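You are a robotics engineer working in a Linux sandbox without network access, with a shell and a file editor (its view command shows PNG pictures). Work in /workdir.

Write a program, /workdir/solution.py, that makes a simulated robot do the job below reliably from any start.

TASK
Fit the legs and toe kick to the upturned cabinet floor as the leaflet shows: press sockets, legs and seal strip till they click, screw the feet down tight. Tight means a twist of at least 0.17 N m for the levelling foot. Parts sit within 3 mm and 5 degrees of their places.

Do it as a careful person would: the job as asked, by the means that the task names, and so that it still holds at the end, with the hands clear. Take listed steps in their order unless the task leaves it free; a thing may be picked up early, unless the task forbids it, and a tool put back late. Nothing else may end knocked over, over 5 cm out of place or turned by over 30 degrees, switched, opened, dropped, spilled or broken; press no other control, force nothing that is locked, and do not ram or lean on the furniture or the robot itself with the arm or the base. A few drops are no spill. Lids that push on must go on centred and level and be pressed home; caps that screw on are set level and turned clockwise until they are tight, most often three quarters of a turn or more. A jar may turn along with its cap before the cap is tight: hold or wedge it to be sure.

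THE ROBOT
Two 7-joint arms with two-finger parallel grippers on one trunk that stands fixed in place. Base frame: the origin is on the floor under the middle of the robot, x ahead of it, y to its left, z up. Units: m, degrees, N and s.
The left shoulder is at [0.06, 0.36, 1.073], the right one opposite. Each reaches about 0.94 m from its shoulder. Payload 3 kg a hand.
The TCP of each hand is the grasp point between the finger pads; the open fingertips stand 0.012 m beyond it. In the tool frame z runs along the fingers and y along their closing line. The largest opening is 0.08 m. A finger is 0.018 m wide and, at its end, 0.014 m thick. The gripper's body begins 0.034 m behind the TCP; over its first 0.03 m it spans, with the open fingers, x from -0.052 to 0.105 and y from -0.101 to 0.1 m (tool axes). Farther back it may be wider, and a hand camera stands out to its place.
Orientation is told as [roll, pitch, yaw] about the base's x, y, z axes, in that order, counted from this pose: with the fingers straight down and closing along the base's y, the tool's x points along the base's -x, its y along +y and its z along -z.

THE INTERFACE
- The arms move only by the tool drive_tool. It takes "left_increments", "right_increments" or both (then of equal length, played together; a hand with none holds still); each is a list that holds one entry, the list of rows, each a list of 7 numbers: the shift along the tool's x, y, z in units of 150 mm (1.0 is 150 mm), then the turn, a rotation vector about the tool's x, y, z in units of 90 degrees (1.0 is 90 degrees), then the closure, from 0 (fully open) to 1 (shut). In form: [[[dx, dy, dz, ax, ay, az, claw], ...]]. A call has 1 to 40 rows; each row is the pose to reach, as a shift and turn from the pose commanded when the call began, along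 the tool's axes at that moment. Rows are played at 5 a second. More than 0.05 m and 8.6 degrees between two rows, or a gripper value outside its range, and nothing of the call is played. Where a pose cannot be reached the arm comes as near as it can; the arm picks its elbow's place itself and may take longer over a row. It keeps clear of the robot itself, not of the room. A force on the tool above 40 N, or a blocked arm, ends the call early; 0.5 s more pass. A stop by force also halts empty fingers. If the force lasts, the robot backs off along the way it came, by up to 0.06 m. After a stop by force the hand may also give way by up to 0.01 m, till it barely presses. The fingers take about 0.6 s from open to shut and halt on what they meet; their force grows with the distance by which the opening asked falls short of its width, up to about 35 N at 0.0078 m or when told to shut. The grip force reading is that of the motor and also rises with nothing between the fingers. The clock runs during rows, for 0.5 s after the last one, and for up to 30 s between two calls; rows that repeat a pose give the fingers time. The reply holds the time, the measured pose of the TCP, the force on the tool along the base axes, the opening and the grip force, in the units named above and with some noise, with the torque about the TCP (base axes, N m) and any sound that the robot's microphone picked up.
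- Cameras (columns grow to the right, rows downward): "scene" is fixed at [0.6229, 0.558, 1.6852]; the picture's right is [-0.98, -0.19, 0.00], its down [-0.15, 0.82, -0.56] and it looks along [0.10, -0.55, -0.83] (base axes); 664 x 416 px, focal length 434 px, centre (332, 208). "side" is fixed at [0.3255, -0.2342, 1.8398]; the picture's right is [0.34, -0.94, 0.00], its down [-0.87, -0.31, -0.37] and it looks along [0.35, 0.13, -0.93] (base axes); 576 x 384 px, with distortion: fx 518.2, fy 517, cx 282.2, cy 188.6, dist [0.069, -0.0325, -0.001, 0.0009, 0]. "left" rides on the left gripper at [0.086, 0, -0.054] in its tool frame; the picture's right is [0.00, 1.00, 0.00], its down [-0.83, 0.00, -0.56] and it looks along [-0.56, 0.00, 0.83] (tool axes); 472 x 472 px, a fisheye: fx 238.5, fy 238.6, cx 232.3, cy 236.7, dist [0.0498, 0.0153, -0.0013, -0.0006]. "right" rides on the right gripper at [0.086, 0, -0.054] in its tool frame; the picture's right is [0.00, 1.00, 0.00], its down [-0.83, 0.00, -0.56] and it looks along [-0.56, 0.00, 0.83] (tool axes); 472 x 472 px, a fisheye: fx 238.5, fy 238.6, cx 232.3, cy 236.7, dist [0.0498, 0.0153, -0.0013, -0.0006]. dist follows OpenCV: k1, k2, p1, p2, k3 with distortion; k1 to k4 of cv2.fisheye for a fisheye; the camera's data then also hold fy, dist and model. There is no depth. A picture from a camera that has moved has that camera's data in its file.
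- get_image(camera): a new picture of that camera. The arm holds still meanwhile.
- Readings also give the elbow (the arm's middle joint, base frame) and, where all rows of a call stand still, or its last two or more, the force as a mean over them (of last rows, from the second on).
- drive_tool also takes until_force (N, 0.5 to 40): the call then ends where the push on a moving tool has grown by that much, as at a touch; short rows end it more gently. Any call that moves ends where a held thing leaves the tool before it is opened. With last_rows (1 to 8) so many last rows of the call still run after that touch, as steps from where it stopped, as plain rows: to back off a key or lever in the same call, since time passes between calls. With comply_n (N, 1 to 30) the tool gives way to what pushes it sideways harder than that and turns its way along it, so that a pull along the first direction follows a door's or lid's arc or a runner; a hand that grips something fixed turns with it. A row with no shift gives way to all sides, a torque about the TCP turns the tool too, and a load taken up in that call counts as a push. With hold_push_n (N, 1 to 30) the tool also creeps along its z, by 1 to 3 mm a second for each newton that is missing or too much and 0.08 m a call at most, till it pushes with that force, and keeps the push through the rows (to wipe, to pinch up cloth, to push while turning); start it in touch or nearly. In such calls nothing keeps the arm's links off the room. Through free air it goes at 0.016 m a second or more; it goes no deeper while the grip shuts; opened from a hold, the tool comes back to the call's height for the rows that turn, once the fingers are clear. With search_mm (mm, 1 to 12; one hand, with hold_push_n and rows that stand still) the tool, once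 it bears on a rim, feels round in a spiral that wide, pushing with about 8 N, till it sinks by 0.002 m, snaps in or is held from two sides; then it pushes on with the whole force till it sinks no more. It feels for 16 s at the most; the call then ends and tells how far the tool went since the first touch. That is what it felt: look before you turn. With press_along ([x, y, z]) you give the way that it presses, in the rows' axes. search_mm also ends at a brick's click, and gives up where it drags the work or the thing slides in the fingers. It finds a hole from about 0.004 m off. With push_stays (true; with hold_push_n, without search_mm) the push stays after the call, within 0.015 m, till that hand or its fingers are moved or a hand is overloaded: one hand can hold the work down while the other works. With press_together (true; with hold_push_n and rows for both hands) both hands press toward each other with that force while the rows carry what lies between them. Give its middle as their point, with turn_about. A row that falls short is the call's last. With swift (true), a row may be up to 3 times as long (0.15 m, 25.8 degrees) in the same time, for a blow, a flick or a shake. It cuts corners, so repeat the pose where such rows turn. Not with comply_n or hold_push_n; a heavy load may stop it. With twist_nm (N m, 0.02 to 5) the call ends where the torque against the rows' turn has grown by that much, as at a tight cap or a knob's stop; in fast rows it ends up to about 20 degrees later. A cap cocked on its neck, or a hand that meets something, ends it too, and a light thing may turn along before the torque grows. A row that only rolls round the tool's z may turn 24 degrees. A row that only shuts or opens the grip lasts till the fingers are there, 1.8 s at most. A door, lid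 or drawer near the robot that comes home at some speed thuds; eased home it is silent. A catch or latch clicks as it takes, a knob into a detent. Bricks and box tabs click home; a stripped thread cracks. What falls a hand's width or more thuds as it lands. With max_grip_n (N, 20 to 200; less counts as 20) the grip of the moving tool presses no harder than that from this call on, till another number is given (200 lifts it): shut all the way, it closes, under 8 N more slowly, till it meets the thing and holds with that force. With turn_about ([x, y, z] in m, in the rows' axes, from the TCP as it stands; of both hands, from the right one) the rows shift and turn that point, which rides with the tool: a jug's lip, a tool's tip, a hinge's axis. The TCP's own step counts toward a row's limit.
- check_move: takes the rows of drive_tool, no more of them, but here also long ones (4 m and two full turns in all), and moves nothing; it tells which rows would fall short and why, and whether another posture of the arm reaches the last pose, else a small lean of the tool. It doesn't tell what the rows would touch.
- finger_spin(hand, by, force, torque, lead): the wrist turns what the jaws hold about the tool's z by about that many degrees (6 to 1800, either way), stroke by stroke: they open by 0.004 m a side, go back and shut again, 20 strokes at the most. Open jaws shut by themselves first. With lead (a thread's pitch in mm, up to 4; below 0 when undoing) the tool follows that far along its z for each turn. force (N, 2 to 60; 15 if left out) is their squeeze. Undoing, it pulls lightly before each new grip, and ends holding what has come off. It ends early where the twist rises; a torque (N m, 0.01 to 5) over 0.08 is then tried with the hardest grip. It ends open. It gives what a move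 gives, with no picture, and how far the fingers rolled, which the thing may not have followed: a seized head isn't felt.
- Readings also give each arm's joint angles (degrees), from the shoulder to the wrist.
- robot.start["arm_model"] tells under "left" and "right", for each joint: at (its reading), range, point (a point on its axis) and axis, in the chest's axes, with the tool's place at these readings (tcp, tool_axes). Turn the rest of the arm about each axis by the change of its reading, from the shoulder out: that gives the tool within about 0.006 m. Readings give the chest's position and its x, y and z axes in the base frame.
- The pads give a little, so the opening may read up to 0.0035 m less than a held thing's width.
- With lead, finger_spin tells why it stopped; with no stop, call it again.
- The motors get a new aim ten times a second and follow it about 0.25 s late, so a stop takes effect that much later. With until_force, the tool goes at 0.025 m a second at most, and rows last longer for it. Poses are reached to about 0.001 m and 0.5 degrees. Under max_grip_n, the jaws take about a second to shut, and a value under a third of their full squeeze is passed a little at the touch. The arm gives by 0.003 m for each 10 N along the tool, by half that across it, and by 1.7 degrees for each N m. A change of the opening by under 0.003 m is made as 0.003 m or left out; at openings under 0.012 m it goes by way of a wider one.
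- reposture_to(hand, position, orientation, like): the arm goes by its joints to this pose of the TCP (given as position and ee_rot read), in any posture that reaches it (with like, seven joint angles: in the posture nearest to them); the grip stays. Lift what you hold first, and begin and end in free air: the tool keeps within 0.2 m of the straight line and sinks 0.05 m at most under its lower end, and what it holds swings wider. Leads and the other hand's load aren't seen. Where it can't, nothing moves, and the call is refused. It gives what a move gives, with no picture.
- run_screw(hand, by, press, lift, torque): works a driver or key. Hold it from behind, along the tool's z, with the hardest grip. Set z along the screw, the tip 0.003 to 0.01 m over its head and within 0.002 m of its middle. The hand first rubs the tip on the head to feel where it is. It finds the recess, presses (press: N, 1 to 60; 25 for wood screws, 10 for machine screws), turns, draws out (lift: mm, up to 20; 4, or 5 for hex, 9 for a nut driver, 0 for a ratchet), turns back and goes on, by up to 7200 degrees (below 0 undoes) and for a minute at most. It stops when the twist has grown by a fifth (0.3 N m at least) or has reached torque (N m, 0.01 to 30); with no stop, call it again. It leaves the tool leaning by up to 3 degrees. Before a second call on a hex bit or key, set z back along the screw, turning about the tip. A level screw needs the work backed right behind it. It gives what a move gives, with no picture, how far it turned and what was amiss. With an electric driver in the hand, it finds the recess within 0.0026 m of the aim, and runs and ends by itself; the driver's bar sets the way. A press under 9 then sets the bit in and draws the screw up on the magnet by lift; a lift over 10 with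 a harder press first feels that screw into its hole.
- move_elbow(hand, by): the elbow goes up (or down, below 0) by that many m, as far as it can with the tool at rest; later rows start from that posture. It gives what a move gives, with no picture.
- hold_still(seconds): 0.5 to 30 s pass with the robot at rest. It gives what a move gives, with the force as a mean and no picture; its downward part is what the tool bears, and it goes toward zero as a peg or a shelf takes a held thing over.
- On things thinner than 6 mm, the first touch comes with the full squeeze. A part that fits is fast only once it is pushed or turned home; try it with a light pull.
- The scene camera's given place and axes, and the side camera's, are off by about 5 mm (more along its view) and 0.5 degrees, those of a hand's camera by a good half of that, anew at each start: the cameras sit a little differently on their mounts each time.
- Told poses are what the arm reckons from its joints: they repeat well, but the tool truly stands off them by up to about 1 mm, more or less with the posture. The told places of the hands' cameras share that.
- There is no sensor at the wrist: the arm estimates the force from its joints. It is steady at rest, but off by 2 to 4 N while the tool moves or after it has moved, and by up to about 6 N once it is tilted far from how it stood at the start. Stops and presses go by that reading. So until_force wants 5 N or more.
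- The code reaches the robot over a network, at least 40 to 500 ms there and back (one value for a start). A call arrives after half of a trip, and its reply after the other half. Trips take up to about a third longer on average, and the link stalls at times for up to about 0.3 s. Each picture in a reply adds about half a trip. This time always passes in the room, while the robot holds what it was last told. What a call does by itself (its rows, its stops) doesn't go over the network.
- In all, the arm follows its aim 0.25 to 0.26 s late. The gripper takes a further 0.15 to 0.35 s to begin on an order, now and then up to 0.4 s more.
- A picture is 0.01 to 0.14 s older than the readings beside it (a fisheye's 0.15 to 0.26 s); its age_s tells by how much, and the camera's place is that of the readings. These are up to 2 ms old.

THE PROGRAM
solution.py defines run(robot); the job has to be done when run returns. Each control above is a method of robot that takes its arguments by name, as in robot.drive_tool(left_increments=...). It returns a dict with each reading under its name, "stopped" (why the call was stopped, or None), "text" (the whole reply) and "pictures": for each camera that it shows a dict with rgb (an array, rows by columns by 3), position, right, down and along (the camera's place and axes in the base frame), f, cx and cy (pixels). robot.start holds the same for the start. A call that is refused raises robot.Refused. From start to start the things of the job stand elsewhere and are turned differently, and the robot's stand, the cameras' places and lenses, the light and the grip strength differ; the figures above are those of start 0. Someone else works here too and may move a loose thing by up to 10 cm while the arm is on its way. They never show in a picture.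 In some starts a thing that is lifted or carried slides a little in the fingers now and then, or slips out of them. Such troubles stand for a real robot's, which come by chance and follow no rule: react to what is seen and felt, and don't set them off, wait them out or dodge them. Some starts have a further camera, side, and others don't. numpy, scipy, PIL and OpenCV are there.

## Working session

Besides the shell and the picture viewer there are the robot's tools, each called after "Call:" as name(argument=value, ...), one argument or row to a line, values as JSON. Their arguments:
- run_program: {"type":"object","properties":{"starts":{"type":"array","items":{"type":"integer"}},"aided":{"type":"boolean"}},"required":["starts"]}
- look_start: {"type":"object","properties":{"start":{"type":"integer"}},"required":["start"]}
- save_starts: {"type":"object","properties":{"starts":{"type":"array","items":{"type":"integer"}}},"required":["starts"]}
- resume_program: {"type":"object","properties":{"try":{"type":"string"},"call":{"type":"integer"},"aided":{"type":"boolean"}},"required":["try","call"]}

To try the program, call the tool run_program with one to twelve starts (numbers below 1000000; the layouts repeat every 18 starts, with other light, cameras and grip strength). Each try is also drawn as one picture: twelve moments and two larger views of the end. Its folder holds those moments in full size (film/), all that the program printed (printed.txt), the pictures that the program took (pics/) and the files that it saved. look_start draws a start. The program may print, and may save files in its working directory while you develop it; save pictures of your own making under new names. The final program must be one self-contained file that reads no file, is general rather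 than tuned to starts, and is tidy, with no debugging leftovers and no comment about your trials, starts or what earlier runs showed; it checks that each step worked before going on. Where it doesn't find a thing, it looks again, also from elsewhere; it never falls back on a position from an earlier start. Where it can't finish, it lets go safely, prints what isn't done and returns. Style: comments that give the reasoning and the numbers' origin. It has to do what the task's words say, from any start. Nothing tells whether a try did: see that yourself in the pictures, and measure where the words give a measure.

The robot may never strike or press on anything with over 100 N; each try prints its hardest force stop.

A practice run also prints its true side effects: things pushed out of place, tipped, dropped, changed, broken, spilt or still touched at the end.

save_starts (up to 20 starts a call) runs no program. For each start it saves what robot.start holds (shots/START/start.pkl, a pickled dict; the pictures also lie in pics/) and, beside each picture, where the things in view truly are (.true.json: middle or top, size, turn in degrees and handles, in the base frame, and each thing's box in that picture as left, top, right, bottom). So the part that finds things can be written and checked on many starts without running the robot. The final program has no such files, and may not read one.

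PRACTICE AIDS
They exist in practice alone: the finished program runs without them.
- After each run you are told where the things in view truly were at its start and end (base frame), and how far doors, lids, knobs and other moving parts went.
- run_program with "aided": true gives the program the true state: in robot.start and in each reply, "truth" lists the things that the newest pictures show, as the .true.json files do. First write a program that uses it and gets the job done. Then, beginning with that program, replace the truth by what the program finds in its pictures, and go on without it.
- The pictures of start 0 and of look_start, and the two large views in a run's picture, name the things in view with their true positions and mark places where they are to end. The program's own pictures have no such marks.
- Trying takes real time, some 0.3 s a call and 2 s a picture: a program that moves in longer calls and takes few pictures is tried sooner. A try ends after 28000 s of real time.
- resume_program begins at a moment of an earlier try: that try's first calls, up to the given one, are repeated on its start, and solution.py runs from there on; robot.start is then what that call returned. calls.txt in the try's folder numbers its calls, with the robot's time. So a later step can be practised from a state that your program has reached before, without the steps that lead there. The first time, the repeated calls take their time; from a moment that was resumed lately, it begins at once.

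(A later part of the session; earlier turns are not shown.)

```bash
cd /workdir/dev; cat src/30_vision.py
```

```text
# ---------------------------------------------------------------------------------------------
# Seeing. Parts are found by colour and then measured by fitting their outlines to the edges.
# ---------------------------------------------------------------------------------------------
CAMERA = shift([0.086, 0, -0.054]) @ spin(Y, -34.2) @ spin(Z, 90)      # in the tool frame, as told


def sample(image, pixels):
    shape = pixels.shape[:-1] + image.shape[2:]
    if pixels.size == 0:
        return np.zeros(shape)
    flat = pixels.reshape(-1, pixels.shape[-2] if pixels.ndim > 2 else 1, 2)
    return cv2.remap(image, flat.astype(np.float32), None, cv2.INTER_LINEAR).reshape(shape)


def ramp(values, zero, one):
    return np.clip((values - zero) / (one - zero), 0, 1)


class View:
    """One picture of a hand's fisheye camera. `mount` corrects how that sits on the tool."""

    def __init__(self, picture, mount, tool, opening):
        self.told = tool @ CAMERA
        self.remount(mount)
        self.focal = np.array([picture['f'], picture['fy']])
        self.middle = np.array([picture['cx'], picture['cy']])
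        self.lens = np.r_[picture['dist'][::-1], 1]
        self.rgb = np.asarray(picture['rgb'], np.float32)
        # The body and the fingers hide things; the camera's own housing does not.
        self.hand = Thing(hand_solids(round(opening / MM))[:5], tool)
        red, green, blue = cv2.split(cv2.GaussianBlur(self.rgb, (0, 0), 0.8))
        bright = (red + green + blue) / 3
        warm = np.log((red + 2) / (blue + 8))       # the unequal offsets make black count as cold
        tint = np.log((green + 6) ** 2 / (red + 6) / (blue + 6)) / 2
        # Colours count from the brown bench's, which takes out exposure and cast. Then white and
        # grey have a warmth of -0.45 or less, and the green toe kick alone has a tint above 0.
        brown = (red > 1.22 * blue) & (tint > 0.05) & (bright > 12)
        if brown.sum() < 300:
            brown = warm >= np.percentile(warm, 99.8)
        self.bright = bright / max(np.median(bright[brown]), 1)
        self.warm = warm - np.median(warm[brown])
        self.green = ramp(tint - np.median(tint[brown]), 0, 0.06) * ramp(self.warm, -0.12, -0.27)
        tone = np.log(cv2.GaussianBlur(self.rgb, (0, 0), 0.6) + 12)
        self.tone = np.dstack([tone, 1.5 * (tone[..., 0] - tone[..., 2])])

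    def remount(self, mount):
        self.pose = self.told @ nudge(mount)
        self.eye = place(self.pose)

    def pixels(self, points):
        ray = (points - self.eye) @ self.pose[:3, :3]
        off = np.hypot(ray[..., 0], ray[..., 1]) + 1e-12
        theta = np.arctan2(off, ray[..., 2])
        scale = theta * np.polyval(self.lens, np.minimum(theta, 1.5) ** 2) / off
        return ray[..., :2] * scale[..., None] * self.focal + self.middle

    def shows(self, points, others=()):
        """Which points lie inside the picture's circle and are hidden by nothing."""
        pixels = self.pixels(points)
        size = np.array(self.bright.shape[::-1])
        seen = ((pixels > 4) & (pixels < size - 5)).all(-1)
        seen &= norm((pixels - self.middle) / self.focal) < 1.06
        seen &= self.hand.entry(self.eye, points, 1.2 * MM) > 1
        for other in others:
            seen &= other.entry(self.eye, points, 1.5 * MM) > 1
        return seen

    def onto(self, points, height):
        """Where the rays through the points meet a level plane."""
        rays = points - self.eye
        return self.eye + rays * ((height - self.eye[2]) / np.minimum(rays[..., 2:], -1e-3))


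def grid(low, high, height, pitch):
    x, y = np.meshgrid(np.arange(low[0], high[0], pitch), np.arange(low[1], high[1], pitch),
                       indexing='ij')
    return np.dstack([x, y, np.full_like(x, height)])


def find_holes(view, middle, half):
    """The middles of round dark spots of a peg hole's size (9.4 mm) on a level plane."""
    pitch = 0.5 * MM
    points = grid(middle - half, middle + half, middle[2], pitch)
    flat = sample(view.rgb, view.pixels(points)).mean(2)
    surround = cv2.morphologyEx(cv2.GaussianBlur(flat, (0, 0), 1.5), cv2.MORPH_CLOSE,
                                cv2.getStructuringElement(cv2.MORPH_ELLIPSE, (33, 33)))
    dark = 1 - flat / (surround + 1)
    # Blur makes a far hole pale, so each spot is measured against its own darkest point.
    dark /= np.maximum(cv2.dilate(cv2.GaussianBlur(dark, (0, 0), 2), np.ones((31, 31))), 0.25)
    _, labels, stats, _ = cv2.connectedComponentsWithStats((dark > 0.55).astype(np.uint8))
    holes = []
    for label, (left, top, width, height, area) in enumerate(stats):
        if 13 <= min(width, height) and max(width, height) <= 28 and area > 0.62 * width * height:
            near = np.s_[max(top - 3, 0):top + height + 3, max(left - 3, 0):left + width + 3]
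            weight = ramp(dark[near], 0.3, 0.75)
            weight *= cv2.dilate((labels[near] == label).astype(np.uint8), np.ones((5, 5)))
            holes.append(np.tensordot(weight, points[near], 2) / weight.sum())
    holes = np.reshape(holes, (-1, 3))
    return holes[view.shows(holes)]


def pair_holes(holes, panel, within):
    """The holes that belong to the panel's pattern, and their numbers in it."""
    apart = norm(holes[:, None, :2] - apply(panel, HOLES)[:, :2])
    known = apart.min(1) < within
    return holes[known], apart.argmin(1)[known]


def match_panel(holes):
    """The pose of the panel, front toward the robot, that explains most holes, and how many."""
    best = None, 0
    for hole, mine, yaw in itertools.product(holes, HOLES, range(-30, 31, 2)):
        panel = shift(hole) @ spin(Z, yaw) @ shift(-mine)
        count = len(set(pair_holes(holes, panel, 6 * MM)[1]))
        if count > best[1]:
            best = panel, count
    return best


def calibrate(views, panel, height=None):
    """The camera's mount and the panel's pose that together explain the holes in all views."""
    sightings = []
    for view in views:
        holes, numbers = pair_holes(find_holes(view, place(panel), 0.17), panel, 13 * MM)
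        sightings.append((view, view.pixels(holes), HOLES[numbers]))

    def moved(x):
        rise = x[8] if height is None else height - panel[2, 3]
        return shift([x[6], x[7], rise]) @ panel @ spin(Z, x[9])

    def misfit(x):
        errors = []
        for view, pixels, holes in sightings:
            view.remount(x[:6])
            errors.append(view.pixels(apply(moved(x), holes)) - pixels)
        return np.concatenate(errors).ravel()

    if sum(len(pixels) >= 8 for _, pixels, _ in sightings) < 3:
        return None
    best = least_squares(misfit, np.zeros(10), x_scale=[MM] * 3 + [0.2] * 3 + [MM] * 3 + [0.2],
                         loss='soft_l1', f_scale=0.3)
    return (best.x[:6], moved(best.x)) if np.median(abs(misfit(best.x))) < 0.3 else None


def edge_offsets(view, things, others, window):
    """For points on the things' outlines: how far off (pixels) the picture has its edge."""
    rims = []
    for thing in things:
        spacing = max(norm(thing.centre - view.eye) / view.focal[0] * 3, thing.radius / 40)
        points, out = thing.outline(view.eye, spacing)
        seen = view.shows(points, [other for other in (*things, *others) if other is not thing])
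        rims.append((points[seen], out[seen], len(points)))
    points, out = (np.concatenate([rim[i] for rim in rims]) for i in (0, 1))
    pixels = view.pixels(points)
    lens = np.stack([view.pixels(points + 1e-5 * axis) - pixels for axis in (X, Y, Z)], -1) / 1e-5
    along = np.einsum('nij,nj->ni', lens, np.cross(out, unit(points - view.eye)))
    normal = unit(along[:, ::-1] * [1, -1])
    rate = np.einsum('ni,nij->nj', normal, lens)        # pixels along the normal per metre moved
    reach = np.maximum(window * norm(rate), 1.5)[:, None]
    steps = np.arange(-14, 14.1, 0.5)
    profile = sample(view.tone, pixels[:, None] + steps[:, None] * normal[:, None])
    slope = norm(profile[:, 2:] - profile[:, :-2])
    steps = steps[1:-1]
    peak = (slope[:, 1:-1] >= slope[:, :-2]) & (slope[:, 1:-1] > slope[:, 2:])
    # Glints and shadows make edges too; the step from a part to the brown bench counts extra.
    warming = np.clip(profile[:, 4:, 3] - profile[:, :-4, 3], 0, 0.6)
    near = np.maximum(1 - (steps[1:-1] / reach / 1.3) ** 2, 0)
    merit = (np.minimum(slope[:, 1:-1], 0.5) + warming) * peak * near
    best = merit.argmax(1) + 1
    rows = np.arange(len(best))
    weight = ramp(slope[rows, best], 0.06, 0.2) * (merit.max(1, initial=0) > 0)
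    # Logarithms find an edge in light and shade alike, but pull a blurred one to its dark side.
    slope = norm(np.exp(profile[:, 2:, :3]) - np.exp(profile[:, :-2, :3]))
    close = np.clip(best[:, None] + np.arange(-2, 3), 1, len(steps) - 2)
    best = close[rows, slope[rows[:, None], close].argmax(1)]
    before, top, after = (slope[rows, best + i] for i in (-1, 0, 1))
    between = (before - after) / np.minimum(before - 2 * top + after, -1e-6)
    offset = steps[best] + 0.25 * np.clip(between, -1, 1)
    return points, rate, offset, weight, sum(rim[2] for rim in rims)


class Fit:
    """Moves a rigid group of things till their outlines lie on the edges in the views.

    `doubt` says how far (three shifts, three turns, in the pose `axes`) they may be off.
    """

    def __init__(self, views, things, doubt, axes, others=(), windows=(5, 4, 3, 2, 1.2, 0.8)):
        doubt, step = np.asarray(doubt, float), np.zeros(6)
        for window in windows:
            self.motion = axes @ nudge(step) @ inverse(axes)
            now = [thing.at(self.motion @ thing.pose) for thing in things]
            found = [edge_offsets(view, now, others, window * MM) for view in views]
            points, rate, offset, weight = (np.concatenate(c) for c in list(zip(*found))[:4])
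            lever = np.cross(points - place(axes), rate)
            slopes = np.c_[rate @ axes[:3, :3], np.radians(lever @ axes[:3, :3])] * doubt
            so_far = np.divide(step, doubt, out=np.zeros(6), where=doubt > 0)
            change = np.zeros(6)
            scale = np.maximum(window * MM * norm(rate), 1.0)
            for tighten in (1, 0.6, 0.4, 0.3):
                # Neighbouring points err together, so each counts as good to a pixel only.
                trust = weight / (1 + ((offset - slopes @ change) / (scale * tighten)) ** 2) ** 2
                normal = slopes.T @ (slopes * trust[:, None]) + np.eye(6)
                change = np.linalg.solve(normal, slopes.T @ (trust * offset) - so_far)
            step = step + change * doubt
        self.step = step
        self.motion = axes @ nudge(step) @ inverse(axes)
        self.spread = np.sqrt(np.diag(np.linalg.inv(normal))) * doubt
        # The share of the outline that is in sight, and the share of that which lies on an edge
        # to within a pixel or, close up, the 0.35 mm to which the shapes are known.
        self.seen = len(points) / sum(count for *_, count in found)
        close = abs(offset - slopes @ change) < np.maximum(0.35 * MM * norm(rate), 1.0)
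        self.support = (weight * close).sum() / max(len(points), 1)


def fit_resting(views, thing, others, doubt=10 * MM):
    """Measures a thing that rests on something level: it can only slide and turn."""
    upright_round = thing.kind and thing.kind.period == 0 and abs(thing.pose[2, 2]) > 0.9
    # A wide search can be led astray by a shadow or a glint, so a narrow one competes with it.
    fit = max((Fit(views, [thing], [doubt, doubt, 0, 0, 0, 0 if upright_round else 15], shift(thing.centre),
                   others, windows) for windows in ((5, 4, 3, 2, 1.2, 0.8), (2, 1.2, 0.8))),
              key=lambda fit: fit.support)
    return thing.at(fit.motion @ thing.pose), fit


def fit_held(view, load, tool, others=()):
    """Measures a part in the fingers of the hand at `tool`, and tells the support for that.

    The jaws leave it three ways to slip: along them, across them, and swivelling between the pads.
    One picture hardly tells its distance, so each such slip has to earn its way by a better fit.
    """
    roll = 2 if load.kind is SOCKET else 0.3        # a socket may also turn on its round collar
    swivel = 5 if load.radius < 0.1 else 1.5
    # The other hand's camera is off by what the two arms disagree: a millimetre or two.
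    loose = 1 if apart(view.hand.pose, tool)[0] < MM else 3

    def fitted(across, down, turn):
        slip = np.array([across * MM, 0, down * MM, 0, turn, 0])
        guess = load.at(tool @ nudge(slip) @ inverse(tool) @ load.pose)
        doubt = np.array([1.2 * MM, 0.5 * MM, 1.2 * MM, 0.3, swivel / 5, roll]) * loose
        fit = Fit([view], [guess], doubt, tool, others, (2, 1.2, 0.8) if loose == 1 else (3, 2, 1.2, 0.8))
        size = norm((slip + fit.step) * [1 / MM, 0, 0.7 / MM, 0, 3.5 / swivel, 0])
        return fit.support - min(0.02 * size, 0.2), guess.at(fit.motion @ guess.pose), fit.support

    best = fitted(0, 0, 0)
    for doubtful, scale in ((0.9, 1), (0.6, 2.5)):
        if best[0] < doubtful:
            slips = itertools.product((0, 3, -3), (0, 3.5, 7), (0, swivel, -swivel))
            best = max([best] + [fitted(*np.multiply(slip, scale)) for slip in slips],
                       key=lambda entry: entry[0])
    return best[1:]
```

```bash
cd /workdir/dev; cat src/35_search.py src/40_arm.py
```

```text
class Bench:
    """The bench top: its height, its front, back and right edges, and the panel lying on it."""

    def __init__(self, panel, views):
        self.panel, self.height = panel, panel[2, 3] - 18 * MM
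        points = grid(place(panel) - 0.7, place(panel) + 0.7, self.height, 5 * MM)
        brown = np.any([(sample(view.warm, view.pixels(points)) > -0.17) & view.shows(points)
                        for view in views], axis=0).astype(np.uint8)
        brown = cv2.morphologyEx(brown, cv2.MORPH_OPEN, np.ones((5, 5)))    # drops the floor's print
        rows, columns = (np.flatnonzero(count > 0.25 * count.max())
                         for count in (brown.sum(1), brown.sum(0)))
        self.low, self.high = points[rows[0], columns[0], :2], points[rows[-1], columns[-1], :2]

    def on_panel(self, points, margin=0.0):
        local = apply(inverse(self.panel), points)[..., :2]
        return (abs(local) < PANEL[0].corners.max(0)[:2] + margin).all(-1)

    def holds(self, points, margin=0.0):
        return ((points[..., :2] > self.low + margin) & (points[..., :2] < self.high - margin)).all(-1)

    def sunk(self, thing):
        """How deep the thing's corners would be in the bench or the panel."""
        corners = apply(thing.pose, thing.solids[0].corners)
        return max((self.height + 18 * MM * self.on_panel(corners, -5 * MM) - corners[:, 2]).max(), 0)

    def bears(self, thing):
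        """Whether the thing lies over the top that its height suggests: panel or bench."""
        if thing.heights()[0] > self.height + 9 * MM:
            return self.on_panel(thing.centre)
        return self.holds(thing.centre, -0.01) and not self.on_panel(thing.centre)

    def foreground(self, view, points, warmth=-0.22):
        """+1 where a thing (colder than that) hides the bench or the panel, -1 where none does,
        0 if unknown."""
        pixels = view.pixels(points)
        warm, bright = sample(view.warm, pixels), sample(view.bright, pixels)
        seen = view.shows(points) & self.holds(view.onto(points, self.height))
        thing = ramp(warm, warmth + 0.1, warmth - 0.1)
        over = seen & self.on_panel(view.onto(points, self.panel[2, 3]))
        if over.sum() > 100:    # the panel is white: things on it are darker or bluer
            darker = ramp(bright / np.percentile(bright[over], 70), 0.55, 0.35)
            bluer = ramp(warm - np.median(warm[over]), -0.10, -0.18)
            thing = np.where(over, np.maximum(darker, bluer), thing)
        return (2 * thing - 1) * seen


def silhouette(view, thing, corner, pitch, shape):
    """The cells of a level grid that the thing's main solids cover in the view."""
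    covered = np.zeros(shape, np.uint8)
    for solid in thing.solids[:2]:
        cells = (view.onto(apply(thing.pose, solid.corners), corner[2]) - corner) / pitch
        cv2.fillConvexPoly(covered, cv2.convexHull((cells[:, 1::-1] * 8).round().astype(np.int32)), 1, shift=3)
    return covered


def candidates(view, model, area, bench):
    """Rough poses at which the model's silhouette is filled and the band round it is not."""
    long = model.radius > 0.1
    pitch, step = (3.5 * MM, 3) if long else (2 * MM, 15)
    tile = 40       # cells; a silhouette changes little within a tile
    half = int(model.radius * 1.45 / pitch) + 8
    level = model.centre[2]
    points = grid(area[0] - half * pitch, area[1] + (half + tile) * pitch, level, pitch)
    if model.kind is BOARD:
        images = [(2 * sample(view.green, view.pixels(points)) - 1) * view.shows(points)]
    else:   # a deep shadow is as cold as a grey part, but a black part in it is colder still
        images = [bench.foreground(view, points, warmth) for warmth in (-0.22, -0.75)]
    images = np.array(images, np.float32)
    period = 180 if long else (model.kind.period or step) if abs(model.pose[2, 2]) > 0.9 else 360
    band = cv2.getStructuringElement(cv2.MORPH_ELLIPSE, (7, 7))
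    cells = np.indices((2 * half + 1, 2 * half + 1)).transpose(1, 2, 0)
    found = []
    for i, j in itertools.product(*(range(0, int(n) + 1, tile) for n in (area[1] - area[0]) / pitch)):
        patches = images[:, i:i + tile + 2 * half, j:j + tile + 2 * half]
        if (patches[0, half - 6:6 - half, half - 6:6 - half] > 0.5).sum() < 20:
            continue
        middle = points[i + half + tile // 2, j + half + tile // 2] * [1, 1, 0]
        scores, poses = [], []
        for yaw in range(0, period, step):
            poses.append(shift(middle) @ spin(Z, yaw) @ model.pose)
            inside = silhouette(view, model.at(poses[-1]), points[i + tile // 2, j + tile // 2], pitch,
                                cells.shape[:2])
            around, inside = cv2.dilate(inside, band) - inside, cv2.erode(inside, band[2:5, 2:5])
            if long and inside.any():   # only the ends tell where it lies along its length
                along = abs((cells - cells[inside > 0].mean(0)) @ spin(Z, yaw)[:2, 0])
                ends = 1 + 4 * (along > along[inside > 0].max() - 3)
                inside, around = inside * ends, around * ends
            template = inside / max(inside.sum(), 1) - 0.7 * around / max(around.sum(), 1)
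            scores.append(np.max([cv2.matchTemplate(patch, template.astype(np.float32), cv2.TM_CCORR)
                                  for patch in patches], axis=0))
        best, turn = np.max(scores, 0), np.argmax(scores, 0)
        for a, b in zip(*np.nonzero((best >= cv2.dilate(best, np.ones((11, 11)))) & (best > 0.9))):
            offset = np.array([a - tile // 2, b - tile // 2, 0]) * pitch
            found.append((best[a, b], model.at(shift(offset) @ poses[turn[a, b]])))
    kept = []
    for _, thing in sorted(found, key=lambda entry: -entry[0]):
        if all(norm(thing.centre - other.centre) > 0.015 for other in kept):
            kept.append(thing)
    return kept


def lookalikes(thing):
    """The thing, and the same turned end for end where a silhouette hardly tells them apart."""
    if thing.kind in (SOCKET, FOOT) or (thing.kind is not BOARD and thing.pose[2, 2] > 0.95):
        return [thing]
    middle = apply(thing.pose, thing.solids[0].centre if thing.kind is BOARD else thing.local_centre)
    return [thing, thing.at(spin(Z, 180, middle) @ thing.pose)]


class Patches:
    """A view as a map of the bench: +1 where it has a kind's colour, below 0 where it has another,
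    0 where the hand or a known thing is in the way."""
    PITCH = 2.5 * MM

    def __init__(self, view, kind, bench, known):
        points = grid(view.eye - 0.45, view.eye + 0.45, bench.height, self.PITCH)
        self.view, self.corner = view, points[0, 0]
        bright, green = (sample(image, view.pixels(points)) for image in (view.bright, view.green))
        votes = (2 * green - 1) * view.shows(points) if kind is BOARD else bench.foreground(view, points)
        unlike = (bright < kind.shade[0]) | (bright > kind.shade[1]) | ((green > 0.5) != (kind is BOARD))
        self.votes = np.where(unlike, np.minimum(votes, -0.3 * abs(votes)), votes).astype(np.float32)
        hidden = np.max([self.covered(thing) for thing in known if thing.solids is not PANEL], axis=0)
        self.votes[(cv2.dilate(hidden, np.ones((3, 3))) > 0) & ((self.votes < 0) | (kind is not BOARD))] = 0

    def covered(self, thing):
        return silhouette(self.view, thing, self.corner, self.PITCH, self.votes.shape)

    def under(self, thing):
        """The area of the right colour that the thing covers, less that of the wrong one."""
        covered = self.covered(thing)
        return cv2.mean(self.votes, covered)[0] * cv2.countNonZero(covered) * self.PITCH ** 2

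    def at(self, points):
        cells = (self.view.onto(points, self.corner[2]) - self.corner) / self.PITCH
        return sample(self.votes, cells[..., 1::-1])


def cover_patches(maps, model, middle, bench):
    """Poses near a point in which the model covers its colour best: a random search that starts
    from 400 orientations, which leaves no gap over 20 degrees for parts as symmetric as these."""
    def scored(pose):
        thing = model.at(pose)
        return sum(patches.under(thing) for patches in maps) - 2 * bench.sunk(thing) * model.radius, thing

    random = np.random.default_rng(0)
    ranked = [scored(nudge(np.r_[middle, turn]) @ shift(-model.solids[0].centre))
              for turn in Rotation.random(400, random).as_rotvec(degrees=True)]
    for count, sizes in ((30, np.geomspace(1, 0.4, 50)), (8, np.geomspace(0.6, 0.1, 120))):
        ranked = sorted(ranked, key=lambda entry: -entry[0])[:count]
        for i, size in itertools.product(range(count), sizes):
            step = random.normal(size=6) * size * np.repeat([3 * MM + model.radius / 20, 8], 3)
            tried = scored(nudge(step, ranked[i][1].centre) @ ranked[i][1].pose)
            ranked[i] = max(ranked[i], tried, key=lambda entry: entry[0])
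    return [thing for _, thing in sorted(ranked, key=lambda entry: -entry[0])]


def tumbled(views, kind, area, bench, known):
    """Poses for parts that lie anyhow, as on an edge or across others. They are sought where the
    views together leave room for something of the kind's colour."""
    maps, model = [Patches(view, kind, bench, known) for view in views], kind.at(np.eye(4))
    points = np.array([grid(*area, bench.height + height * MM, 6 * MM) for height in range(6, 120, 6)])
    votes = np.array([[patches.at(level) for level in points] for patches in maps])
    filled = (votes > -0.2).all(0) & ((votes > 0.5).sum(0) >= 2)
    density = uniform_filter(filled.astype(float), 5, mode='constant')
    for _ in range(kind.count):
        if density.max() < 0.25:
            break
        near = norm(points - points[density == density.max()][0]) < 1.3 * model.radius
        density[near] = 0
        things = cover_patches(maps, model, points[near & filled].mean(0), bench)
        if model.radius > 0.1:      # these have the same silhouette when turned over
            things = [thing.at(thing.pose @ spin(axis, 180, model.solids[0].centre))
                      for thing in things[:2] for axis in (0 * X, X, Y, Z)]
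        for thing in things:
            fit = Fit(views, [thing], np.repeat([8 * MM, 15], 3), shift(thing.centre), known,
                      (6, 5, 4, 3, 2, 1.2, 0.8))
            thing = thing.at(fit.motion @ thing.pose)
            # It may lie where another part was, having knocked that away.
            if bench.sunk(thing) < 4 * MM and not any(overlap(thing, t) for t in known if t.kind in (kind, None)):
                yield thing


def clips_seen(view, thing, others):
    """From -1 to 1: whether it is black where a toe kick has its clips. Outlines miss those."""
    clips = apply(thing.pose, [solid.centre for solid in thing.solids[1:]])
    seen = view.shows(clips, [Thing(thing.solids[:1], thing.pose), *others])
    return (thing.kind is BOARD) * np.mean(seen * ramp(sample(view.bright, view.pixels(clips)), 0.9, 0.5) * 2 - seen)


def shade_fits(view, thing, others):
    """Whether the thing's pixels have its kind's colour: not the bench's, and black or grey."""
    core = thing.core()
    core = core[view.shows(core, others)]
    if len(core) < 10:
        return False
    share = np.median(sample(view.bright, view.pixels(core)))
    green, warm = sample(view.green, view.pixels(core)).mean(), sample(view.warm, view.pixels(core))
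    return (thing.kind.shade[0] <= share <= thing.kind.shade[1]
            and np.percentile(warm, 70) < -0.22 and (thing.kind is not LEG or np.median(warm) < -0.53)
            and (green > 0.5) == (thing.kind is BOARD))


def judge(views, thing, others):
    """The thing as the best view measures it, and how well the views bear it out (0 to 1)."""
    fits = []
    for view in views:
        if view.shows(apply(thing.pose, thing.solids[0].corners), others).mean() > 0.2:
            fitted, fit = fit_resting([view], thing, others)
            if fit.seen > 0.4:
                pinned = fit.spread[:2].max() < 1.5 * MM    # a long part's end is among the edges
                # A glint can spoil the colour in one view, so a wrong colour only counts against.
                support = fit.support * (1 if shade_fits(view, fitted, others) else 0.65)
                fits.append((fit.seen ** 3 / norm(thing.centre - view.eye) ** 2, pinned, support, fitted))
    if not any(pinned for _, pinned, _, _ in fits):
        return thing, 0.0
    weights, pinned, supports, things = zip(*fits)
    best = np.argmax(np.prod([weights, pinned, supports], axis=0))
    return things[best], np.average(supports, weights=weights)


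def overlap(a, b):
    """Whether the two would fill the same space."""
    return (norm(a.centre - b.centre) < a.radius + b.radius
            and min(a.gap(b.core(), 0), b.gap(a.core(), 0)) < -MM)


def find_parts(views, models, guesses, area, bench, known, anyhow):
    """All things like the models within the area (two corners), or as guessed, that are not among
    the known, each with its support. Those of the kinds in `anyhow` may lie in any way."""
    found = {}
    for tall in (True, False):      # tall things first, since they hide the others
        before, rough = [*known, *found], [guess for guess in guesses if (guess.kind is BOARD) == tall]
        for model, view in itertools.product([m for m in models if (m.kind is BOARD) == tall], views):
            free = [thing for thing in candidates(view, model, area, bench)
                    if bench.bears(thing) and shade_fits(view, thing, before)
                    and not any(overlap(thing, other) for other in before)]
            for thing in free[:3 if model.radius > 0.1 else 8]:
                rough += lookalikes(fit_resting([view], thing, before)[0])
        judged = [judge(views, thing, before) for thing in rough]
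        for kind in (kind for kind in anyhow if (kind is BOARD) == tall):
            # So free a fit flatters, and any dark patch might pass; but nothing else is green.
            judged += [(thing, judge(views, thing, before)[1] - (0 if tall else 0.08))
                       for thing in tumbled(views, kind, area, bench, before)]
        judged.sort(key=lambda entry: -entry[1] - 0.2 * sum(clips_seen(view, entry[0], before) for view in views))
        for thing, support in judged:
            if support > 0.6 and not any(overlap(thing, other) for other in found):
                found[thing] = support
    return found


def find_leaflet(views, bench):
    """The leaflet's stand, from the white patch that it makes on the bench behind the panel."""
    best, best_support = None, -1
    for behind, aside in itertools.product((0.14, 0.16, 0.18), np.arange(-0.06, 0.121, 0.02)):
        stand = Thing(LEAFLET, bench.panel @ shift([behind, aside, -18 * MM]))
        fit = Fit(views, [stand], [0.02, 0.02, 0, 0, 0, 1], shift(stand.centre), windows=(12, 8, 4, 3))
        if fit.support > best_support:
            best, best_support = stand.at(fit.motion @ stand.pose), fit.support
    return best


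def find_clutter(views, bench, known):
    """Points filling whatever else stands on the bench: no view sees bare bench through them."""
    levels, below = [], True
    for height in (8, 16, 30, 45, 60):
        points = grid(bench.low, bench.high, bench.height + height * MM, 6 * MM)
        votes = np.array([bench.foreground(view, points) for view in views])
        for view, vote in zip(views, votes):
            for thing in known:
                hidden = vote > 0
                vote[hidden] = np.where(thing.entry(view.eye, points[hidden], 8 * MM) < 9, -1, 1)
        filled = below & (votes >= 0).all(0) & ((votes > 0).sum(0) >= 2)
        below = cv2.morphologyEx(filled.astype(np.uint8), cv2.MORPH_OPEN, np.ones((2, 2))) > 0
        levels.append(points[below])
        if height >= 30:    # thin, shiny tops drop out of the vote: allow for 25 mm more
            levels.append(points[below] + 25 * MM * Z)
    return np.concatenate(levels)


# ---------------------------------------------------------------------------------------------
# Moving an arm.
# ---------------------------------------------------------------------------------------------
class Trouble(Exception):
    """A step went wrong in a way that a new look and another attempt may mend."""


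DOWN = np.diag([-1.0, 1.0, -1.0, 1.0])      # the tool with its fingers straight down
FINGERTIP = 12 * MM                         # beyond the TCP
PAD = 3.75 * MM                             # a pad's middle, beyond the TCP
OPEN = 0.08
FULL_STRETCH = 0.716                        # shoulder to wrist; a straight arm has 0.719


def tool(yaw, pitch=0, roll=0):
    return spin(Z, yaw) @ spin(Y, pitch) @ spin(X, roll) @ DOWN


def aimed(point, yaw, pitch, distance):
    """The tool pose whose camera has the point in the middle of its picture, that far away."""
    pose = tool(yaw, pitch)
    return shift(point - apply(pose @ CAMERA, distance * Z)) @ pose


def backed(pose, distance):
    return pose @ shift(-distance * Z)


def raised(pose, height):
    return shift(height * Z) @ pose


def lean_and_yaw(pose):
    """The tool's orientation as a turn about the vertical and then a lean (rotation vector)."""
    lean = swing(-Z, pose[:3, 2])
    return rotation_vector(lean), bearing(lean[:3, :3].T @ -pose[:3, 0])


class Arm:
    def __init__(self, robot, readings, name):
        self.robot, self.readings, self.name = robot, readings, name
        self.side = 1 if name == 'left' else -1
        self.shoulder = np.array(readings['chest position']) + [0.06, 0.36 * self.side, 0]
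        self.mount = np.zeros(6)        # where its camera truly sits, from the told pose
        self.drift = np.zeros(3)        # where this arm reads a point, from where the right one does
        self.held = None                # the part in the fingers, posed in the tool frame
        self.pinch = 0.0                # the opening at which it was gripped
        self.heard = ''
        self.snags = []                 # poses at which something went wrong
        self.aim, self.closure = self.pose, 1 - min(self.opening / OPEN, 1)

    def call(self, control, **arguments):
        try:
            reply = getattr(self.robot, control)(**arguments)
        except self.robot.Refused as refusal:
            raise Trouble(f'the robot refused: {refusal}') from refusal
        self.readings.update(reply)
        self.heard += ' ' + str(reply.get('heard', ''))
        return reply

    def reading(self, name):
        return self.readings[f'{self.name}_{name}']

    @property
    def pose(self):
        return shift(self.reading('position') - self.drift) @ tool(*self.reading('ee_rot')[::-1])

    @property
    def opening(self):
        return self.reading('opening')

    @property
    def load(self):
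        """The held part where it is in the room."""
        return self.held.at(self.pose @ self.held.pose)

    def mid_yaw(self, point):
        """The yaw at which the last joint is in the middle of its range of 164 degrees each way."""
        return bearing(point - self.shoulder) - 45 * self.side

    def wrist(self, pose):
        """From shoulder to wrist, along the fingers and across them. By the arm's model the wrist
        is 0.207 m behind the TCP and 0.088 m aside."""
        fingers, line = pose[:3, 2], place(backed(pose, 0.207)) - self.shoulder
        return np.array([line @ fingers, norm(np.cross(line, fingers)) - 0.088])

    def stretch(self, pose):
        return norm(self.wrist(pose))

    def bend(self, pose):
        """Joint 6 with the elbow up; its stop is at -33 degrees. The upper arm is 0.327 m long,
        the forearm 0.393 m and cranked by 12 degrees."""
        stretch = self.stretch(pose)
        slant = np.arccos(min((stretch ** 2 + 0.393 ** 2 - 0.327 ** 2) / (2 * 0.393 * stretch), 1))
        return bearing(self.wrist(pose)) - np.degrees(slant) - 12

    def strain(self, pose):
        """0 for an easy pose, more toward the arm's limits or near a snag, infinite beyond."""
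        stretch = self.stretch(pose)
        if stretch > FULL_STRETCH or pose[1, 3] * self.side < -0.32:     # the other arm rests there
            return np.inf
        twist = abs(wrap(lean_and_yaw(pose)[1] - self.mid_yaw(place(pose))))
        if twist > 152 or self.bend(pose) < -25:
            return np.inf
        snagged = sum(ramp(norm(np.divide(apart(pose, snag), (0.05, 30))), 1, 0) for snag in self.snags)
        return (25 * ramp(stretch, 0.68, FULL_STRETCH) ** 2 + 10 * ramp(twist, 110, 152) + twist / 60
                + 20 * snagged)

    def within_reach(self, pose, stretch):
        """The pose, drawn toward the shoulder till the arm is stretched no more than that."""
        while self.stretch(pose) > stretch:
            pose = shift(MM * unit(self.shoulder - place(pose)) * [1, 1, 0]) @ pose
        return pose

    def path(self, waypoints, pace=0.04, start=None):
        """Poses a row apart. The yaw always goes the way round that the last joint allows."""
        poses = []
        for a, b in itertools.pairwise([self.aim if start is None else start, *waypoints]):
            ends = []
            for pose in (a, b):
                lean, yaw = lean_and_yaw(pose)
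                mid = self.mid_yaw(place(pose))
                ends.append(np.r_[place(pose), lean, mid + wrap(yaw - mid)])
            change = ends[1] - ends[0]
            turn = np.hypot(norm(change[3:6]), change[6])
            # Downward it goes at half the pace: whatever is met there cannot give way.
            count = int(max(norm(change[:3]) / pace, -change[2] / 0.02, turn / 6.8)) + 1
            for row in np.linspace(*ends, count + 1)[1:]:
                poses.append(nudge(row[:6]) @ tool(row[6]))
        return poses

    def drive(self, poses, **options):
        """Plays the poses, in as many calls as it takes. Returns why it was stopped, or None."""
        while poses:
            steps = [inverse(self.aim) @ pose for pose in poses[:40]]
            turns = [rotation_vector(step) for step in steps]
            count = next((i for i, turn in enumerate(turns) if norm(turn) > 165), len(steps))
            rows = [[*(place(step) / 0.15).tolist(), *(turn / 90).tolist(), float(self.closure)]
                    for step, turn in zip(steps[:count], turns)]
            reply = self.call('drive_tool', **{self.name + '_increments': [rows]}, **options)
            # Rows count from the commanded pose. The arm lands some 0.4 mm off it at random, so
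            # it is tracked, and taken from the readings where the robot has changed it.
            goal, poses = poses[count - 1], poses[count:]
            error = inverse(goal) @ self.pose
            if reply['stopped'] or 'hold_push_n' in options or norm(place(error)) > 2 * MM:
                self.aim = self.pose
            else:
                self.aim = goal @ nudge(0.3 * np.r_[place(error), rotation_vector(error)])
            if self.held and (self.opening < self.pinch / 3 or 'left the tool' in str(reply['stopped'])):
                name, self.held = self.held.kind.name, None
                raise Trouble(f'the {name} slipped out of the {self.name} hand')
            if reply['stopped']:
                return reply['stopped']
        return None

    def raise_elbow(self):
        """Left to itself the elbow wanders sideways, and the right one has a wall beside it.
        Joints 2 and 3 tell how far the arm's plane leans from the upright."""
        second, third = np.sin(np.radians(self.reading('joint angles')[1:3]))
        if abs(second * third) > np.sin(np.radians(15)):
            self.call('move_elbow', hand=self.name, by=0.3)

    def right_wrist(self):
        """A hand that has leant far out can come back with its wrist turned over, and rows then run
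        it into the stops. It is set right by the joints, high over the bench."""
        joints = self.reading('joint angles')
        if abs(joints[4]) > 140 or joints[5] < -30:
            position = place(self.within_reach(raised(self.pose, 1.08 - self.pose[2, 3]), 0.55))
            self.call('reposture_to', hand=self.name, position=position.tolist(), orientation=[0, 0, 0],
                      like=[0, 10, 0, 115, 0, 55, 0])
            self.aim = self.pose

    def move(self, *waypoints, pace=0.04):
        """Through free air, a few rows at a time so as to mind the elbow. The last pose is
        repeated, so that the arm stands still for a picture."""
        goal = waypoints[-1]
        poses, stopped = self.path(waypoints, pace) + [goal], None
        while poses and not stopped:
            self.raise_elbow()
            count = 6 if len(poses) > 8 else 8
            stopped, poses = self.drive(poses[:count]), poses[count:]
        if not stopped and 2 * MM < apart(self.pose, goal)[0] < 0.03:      # what was left of a push
            stopped = self.drive(self.path([goal]) + [goal])
        distance, turn = apart(self.pose, goal)
        if stopped or distance > 5 * MM or turn > 4:
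            raise Trouble(f'the {self.name} arm did not get there ({stopped or "out of reach"})')

    def feel(self, *waypoints, pace=0.002, force=6):
        """Moves till there or till it touches something; returns how far short it stopped. The
        estimated force can jump in free air too, so a touch counts once a new go gets no farther."""
        short = np.inf
        while True:
            stopped = self.drive(self.path(waypoints, pace), until_force=force)
            waypoints, before = waypoints[-1:], short
            short = apart(self.pose, waypoints[0])[0]
            if not stopped or short < 1.5 * MM or short > before - 1.5 * MM:
                return short

    def downward(self):
        """The way to aim for a straight push down. A loaded arm gives so that its hand would skid
        outward; aiming a fifth toward the shoulder cancels that."""
        return unit(0.2 * unit((self.shoulder - place(self.aim)) * [1, 1, 0]) - Z)

    def press(self, poses, force, **options):
        """Plays the poses while pushing down. The push stays on afterward."""
        along = (self.downward() @ self.aim[:3, :3]).tolist()
        return self.drive(poses, hold_push_n=force, press_along=along, **options)

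    def open(self, opening):
        self.held, self.closure = None, 1 - opening / OPEN
        self.drive([self.aim])

    def grip(self, held, force=200, square=True):
        """Shuts the jaws on a part. The pads give, so the opening reads up to 3.5 mm too little."""
        self.closure = 1
        self.drive([self.aim] * 2, max_grip_n=force)
        excess = self.opening / MM - held.grip.width
        if self.opening < 5 * MM or (square and not -4 < excess < 2.5):
            raise Trouble(f'the {self.name} hand did not get hold of the {held.kind.name}')
        self.held, self.pinch = held, self.opening

    def look(self):
        picture = self.call('get_image', camera=self.name)['pictures'][self.name]
        return View(picture, self.mount, self.pose, self.opening)
```

```bash
cd /workdir/dev; cat T; W=330 ./T 044_start46 "met something" 14 8 | cut -c1-330 | head -40; echo ------; W=330 ./T 044_start50 "met something" 14 8 | cut -c1-330 | head -40
```

```text
#!/bin/bash
# T run pattern before after : calls around the troubles
for n in $(grep "PRINT Trouble: .*$2" /workdir/runs/$1*/log.txt | cut -c2-5); do echo "--- $1 $n"; ./C $1 $((n-$3)) $((n+$4)) | sed "s/ J \[.*sw -*[0-9]*//; s/ T \[[^]]*\]//; s/'stops so far': '[^']*'//; s/spread.*seen/seen/"; done
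--- 044_start46 309
[ 295 500.4] look 43 left HELD l leg err(tool) [-0. 1.1 -0.1] tilt 1 vs 0 yaw 10
[ 295 500.4] hold 43 leg moved [ 0.3 0. -0.2] 0.0 sup 0.80
[ 295 500.4] fit sight_seat [43] 6 step [0.89 1.05 0.33 0. 0. 0.21] seen 0.44 sup 0.89
[ 296 505.1] . l 19 {'until_force': 6} [643.4 8.7 799.8] [0.3, 0.0, -74.1] F [0.7, -0.1, 1.7] o 0.0315 36.5 
[ 296 505.1] < set_on [641.43 9.87 798.1 ] lean [ 0.42 -0.1 ] yaw -74.1 0.4s z 799.1
[ 296 505.1] > press_home left [641.43 9.87 798.1 ] lean [ 0.42 -0.1 ] yaw -74.1
[ 297 507.7] . l 10 {'hold_push_n': 30} [643.5 8.6 798.7] [0.4, -0.2, -74.2] F [-4.0, 3.9, 31.8] o 0.0315 36.1 {'heard': 'snap'} 
[ 298 509.2] . l 5 {'hold_push_n': 2} [643.5 8.6 798.7] [0.3, 0.0, -74.3] F [0.5, 0.5, 1.7] o 0.0315 36.0 
[ 299 510.3] . l 1 [642.6 8.8 796.5] [0.1, 0.7, -74.3] F [0.9, 0.4, -2.2] o 0.0454 0.0 
[ 300 511.7] . l 4 [642.5 8.2 856.9] [0.2, 0.6, -74.2] F [0.7, -1.3, -1.7] o 0.0454 0.1 
[ 300 511.7] ADVANCE leg 3
[ 300 511.7] > choose_grasp list function 3
[ 300 511.7] > choose_grasp list function
[ 300 511.7] > choose_grasp list method
[ 300 511.7] < choose_grasp Grasp(left leg90@[933.1 236.7 736. ] g1 AWKWARD [891.9 238.94 741.12] lean [ -6.68 -49.15] yaw -179.5 cost 31) 43.3s 
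[ 300 511.7] > take Grasp(left leg90@[933.1 236.7 736. ] g1 AWKWARD [891.9 238.94 741.12] lean [ -6.68 -49.15] yaw -179.5 cost 31)
[ 301 543.6] . l 6 [699.3 74.2 851.2] [13.5, 1.8, -103.2] F [2.1, 0.0, -0.3] o 0.0403 0.1 
[ 302 545.4] . l 6 [768.2 151.9 818.5] [23.8, 19.4, -134.1] F [1.6, -0.4, -0.7] o 0.0403 0.1 
[ 303 547.2] . l 6 [836.3 231. 806.4] [15.0, 45.1, -167.2] F [0.9, -0.1, 1.2] o 0.0403 0.0 
[ 304 549.3] . l 4 [849.7 245.4 781.6] [9.7, 49.0, -174.9] F [-0.6, 0.1, 0.9] o 0.0403 0.0 
[ 305 550.2] . l 2 [848. 243.4 780.3] [9.8, 49.0, -174.9] F [-0.3, -0.3, 0.5] o 0.0403 0.1 
[ 306 550.2] look 44 left 
[ 307 551.9] . l move_elbow {'hand': 'left', 'by': 0.3} [848.1 243.7 780.5] [9.7, 49.0, -175.0] F [1.1, -0.8, 0.6] o 0.0403 0.0 
[ 308 552.8] . l 2 [857.3 241.3 770.7] [9.6, 49.0, -175.4] F [1.5, -1.6, 1.1] o 0.0403 0.1 
[ 309 555.4] . l 10 {'until_force': 7} [892. 235.7 743.5] [9.9, 48.9, -175.9] F [-0.3, -1.1, 3.0] o 0.0403 0.0 
[ 309 555.4] PRINT Trouble: the left hand met something on its way to the leg.
[ 309 555.4] > back_off
[ 310 556.3] . l 1 [891.4 236.7 742. ] [10.2, 48.9, -175.3] F [0.5, -1.1, 1.3] o 0.0504 0.0 
[ 311 557.5] . l 3 [854.2 242.3 774.3] [9.9, 49.0, -175.4] F [1.6, -1.5, -0.7] o 0.0504 0.0 
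[ 311 557.5] ADVANCE leg 3
[ 311 557.5] > survey left [686.94 -84.1 737.9 ] lean [0. 0.] yaw -179.1 tuple
[ 312 559.3] . l 6 [819.3 238.5 827.8] [27.8, 28.6, -140.7] F [1.5, -0.1, -1.5] o 0.0504 0.1 
[ 313 561.0] . l 6 [778.2 234.9 873.8] [25.6, 4.0, -108.3] F [1.9, 1.3, -1.3] o 0.0504 0.0 
[ 314 562.8] . l 6 [735.7 231.2 919.2] [11.5, -6.8, -71.4] F [1.3, -1.9, -3.1] o 0.0504 0.0 
[ 315 563.8] . l move_elbow {'hand': 'left', 'by': 0.3} [735.9 231.2 919.3] [11.6, -6.7, -71.6] F [1.0, -0.8, -2.3] o 0.0504 0.1 
[ 316 565.7] . l 6 [694. 227.8 965.7] [-0.7, -1.0, -32.2] F [2.1, 0.1, -1.6] o 0.0504 0.0 
[ 317 567.7] . l 7 [659. 224.7 988.1] [0.0, 9.7, 0.1] F [1.4, -0.8, -0.9] o 0.0504 0.1 
------
--- 044_start50 337
[ 323 643.9] . r 6 [ 644.7 -181.1 834.8] [0.1, 0.8, 60.2] F [-1.4, -1.9, 0.3] o 0.0319 41.6 
[ 324 643.9] look 47 right HELD r leg err(tool) [0.1 0.4 1.9] tilt 2 vs 0 yaw -38
[ 324 643.9] hold 47 leg moved [ 0.4 -0. -0.2] 0.2 sup 0.83
[ 324 643.9] fit sight_seat [47] 7 step [-0.15 0.26 0.29 0. 0. -0.04] seen 0.42 sup 0.90
[ 325 649.4] . r 19 {'until_force': 6} [ 644.9 -180.3 801.8] [0.2, 0.8, 60.2] F [-2.2, -0.7, 4.6] o 0.0315 41.7 
[ 325 649.4] < set_on [ 644.64 -180.79 800.15] lean [-0.82 0.68] yaw 60.2 0.5s z 801.8
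[ 325 649.4] > press_home right [ 644.64 -180.79 800.15] lean [-0.82 0.68] yaw 60.2
[ 326 652.2] . r 10 {'hold_push_n': 30} [ 644.1 -181.4 800.2] [0.0, 0.3, 60.0] F [-10.4, -4.4, 34.3] o 0.0315 42.1 {'heard': 'snap'} 
[ 327 654.0] . r 5 {'hold_push_n': 2} [ 644.1 -181.5 800.2] [0.0, 0.4, 60.1] F [-5.6, -1.5, 3.0] o 0.0315 41.9 
[ 328 655.8] . r 1 [ 644. -181.6 800.2] [0.0, 0.5, 60.1] F [-1.3, 0.9, 0.0] o 0.0456 0.1 
[ 329 657.6] . r 5 [ 645.2 -179.9 858.7] [0.2, 0.9, 60.1] F [0.2, -1.0, -0.5] o 0.0456 0.1 
[ 330 658.9] . r 2 [ 645. -181.5 861.2] [0.0, 0.5, 60.1] F [0.3, -1.7, -0.4] o 0.0456 0.2 
[ 330 658.9] ADVANCE toe kick None
[ 330 658.9] > choose_grasp list function None
[ 330 658.9] < choose_grasp Grasp(right toe kick@[ 696.6 -388.4 761.2] g0 [ 697.54 -363.61 787.95] lean [0. 0.] yaw -2.3 cost 1) 0.3s 
[ 330 658.9] > take Grasp(right toe kick@[ 696.6 -388.4 761.2] g0 [ 697.54 -363.61 787.95] lean [0. 0.] yaw -2.3 cost 1)
[ 331 661.3] . r 6 [ 667.1 -256.2 895.1] [-0.4, 0.4, 34.0] F [-0.7, -1.8, -0.1] o 0.0296 0.1 
[ 332 663.3] . r 6 [ 693.9 -348.3 918.4] [-0.1, -0.1, 3.1] F [-0.9, -0.1, 0.2] o 0.0296 0.1 
[ 333 664.7] . r 3 [ 698.2 -363.5 917.8] [0.0, 0.0, -2.0] F [-1.1, -0.8, -0.1] o 0.0296 0.1 
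[ 334 664.7] look 48 right 
[ 335 668.1] . r 6 [ 698.9 -362.9 833.1] [0.0, 0.0, -2.0] F [-2.0, -0.3, -0.1] o 0.0296 0.0 
[ 336 670.3] . r 10 {'until_force': 7} [ 698.9 -362.1 813.3] [-0.1, 0.0, -2.0] F [-0.2, -0.9, 1.2] o 0.0296 0.0 STOP  7 (right hand): touch
[ 337 671.6] . r 6 {'until_force': 7} [ 698.9 -362.5 813.3] [-0.1, -0.1, -2.3] F [0.1, -0.7, -0.2] o 0.0296 0.0 STOP  3 (right hand): touch
[ 337 671.6] PRINT Trouble: the right hand met something on its way to the toe kick.
[ 337 671.6] > back_off
[ 338 673.0] . r 1 [ 698.9 -362.5 813.3] [-0.1, -0.1, -2.3] F [0.2, -0.7, -0.6] o 0.0395 0.0 
[ 339 674.4] . r 3 [ 698.5 -362.5 862.7] [-0.1, -0.2, -2.3] F [-0.4, -1.0, 0.3] o 0.0395 0.1 
[ 339 674.4] ADVANCE toe kick None
[ 339 674.4] > survey right [687.84 -86.07 739.2 ] lean [0. 0.] yaw -179.8 tuple
[ 340 676.6] . r 7 [ 658.7 -396.6 989.3] [0.1, 10.2, 0.0] F [-1.2, -1.7, 0.1] o 0.0395 0.1 
[ 341 676.6] look 49 right 
[ 342 679.5] . r 8 [ 818.5 -396. 988.8] [0.1, 0.4, 0.2] F [0.1, -0.3, 0.6] o 0.0395 0.1 
[ 343 679.5] look 50 right 
[ 344 681.5] . r move_elbow {'hand': 'right', 'by': 0.3} [ 817.9 -396.2 987.5] [0.0, 0.5, 0.2] F [0.1, -1.8, 0.1] o 0.0395 0.0 
[ 345 683.5] . r 6 [ 792.7 -418. 988.6] [-2.6, 3.2, 31.4] F [-1.9, 0.2, -0.2] o 0.0395 0.1 
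```

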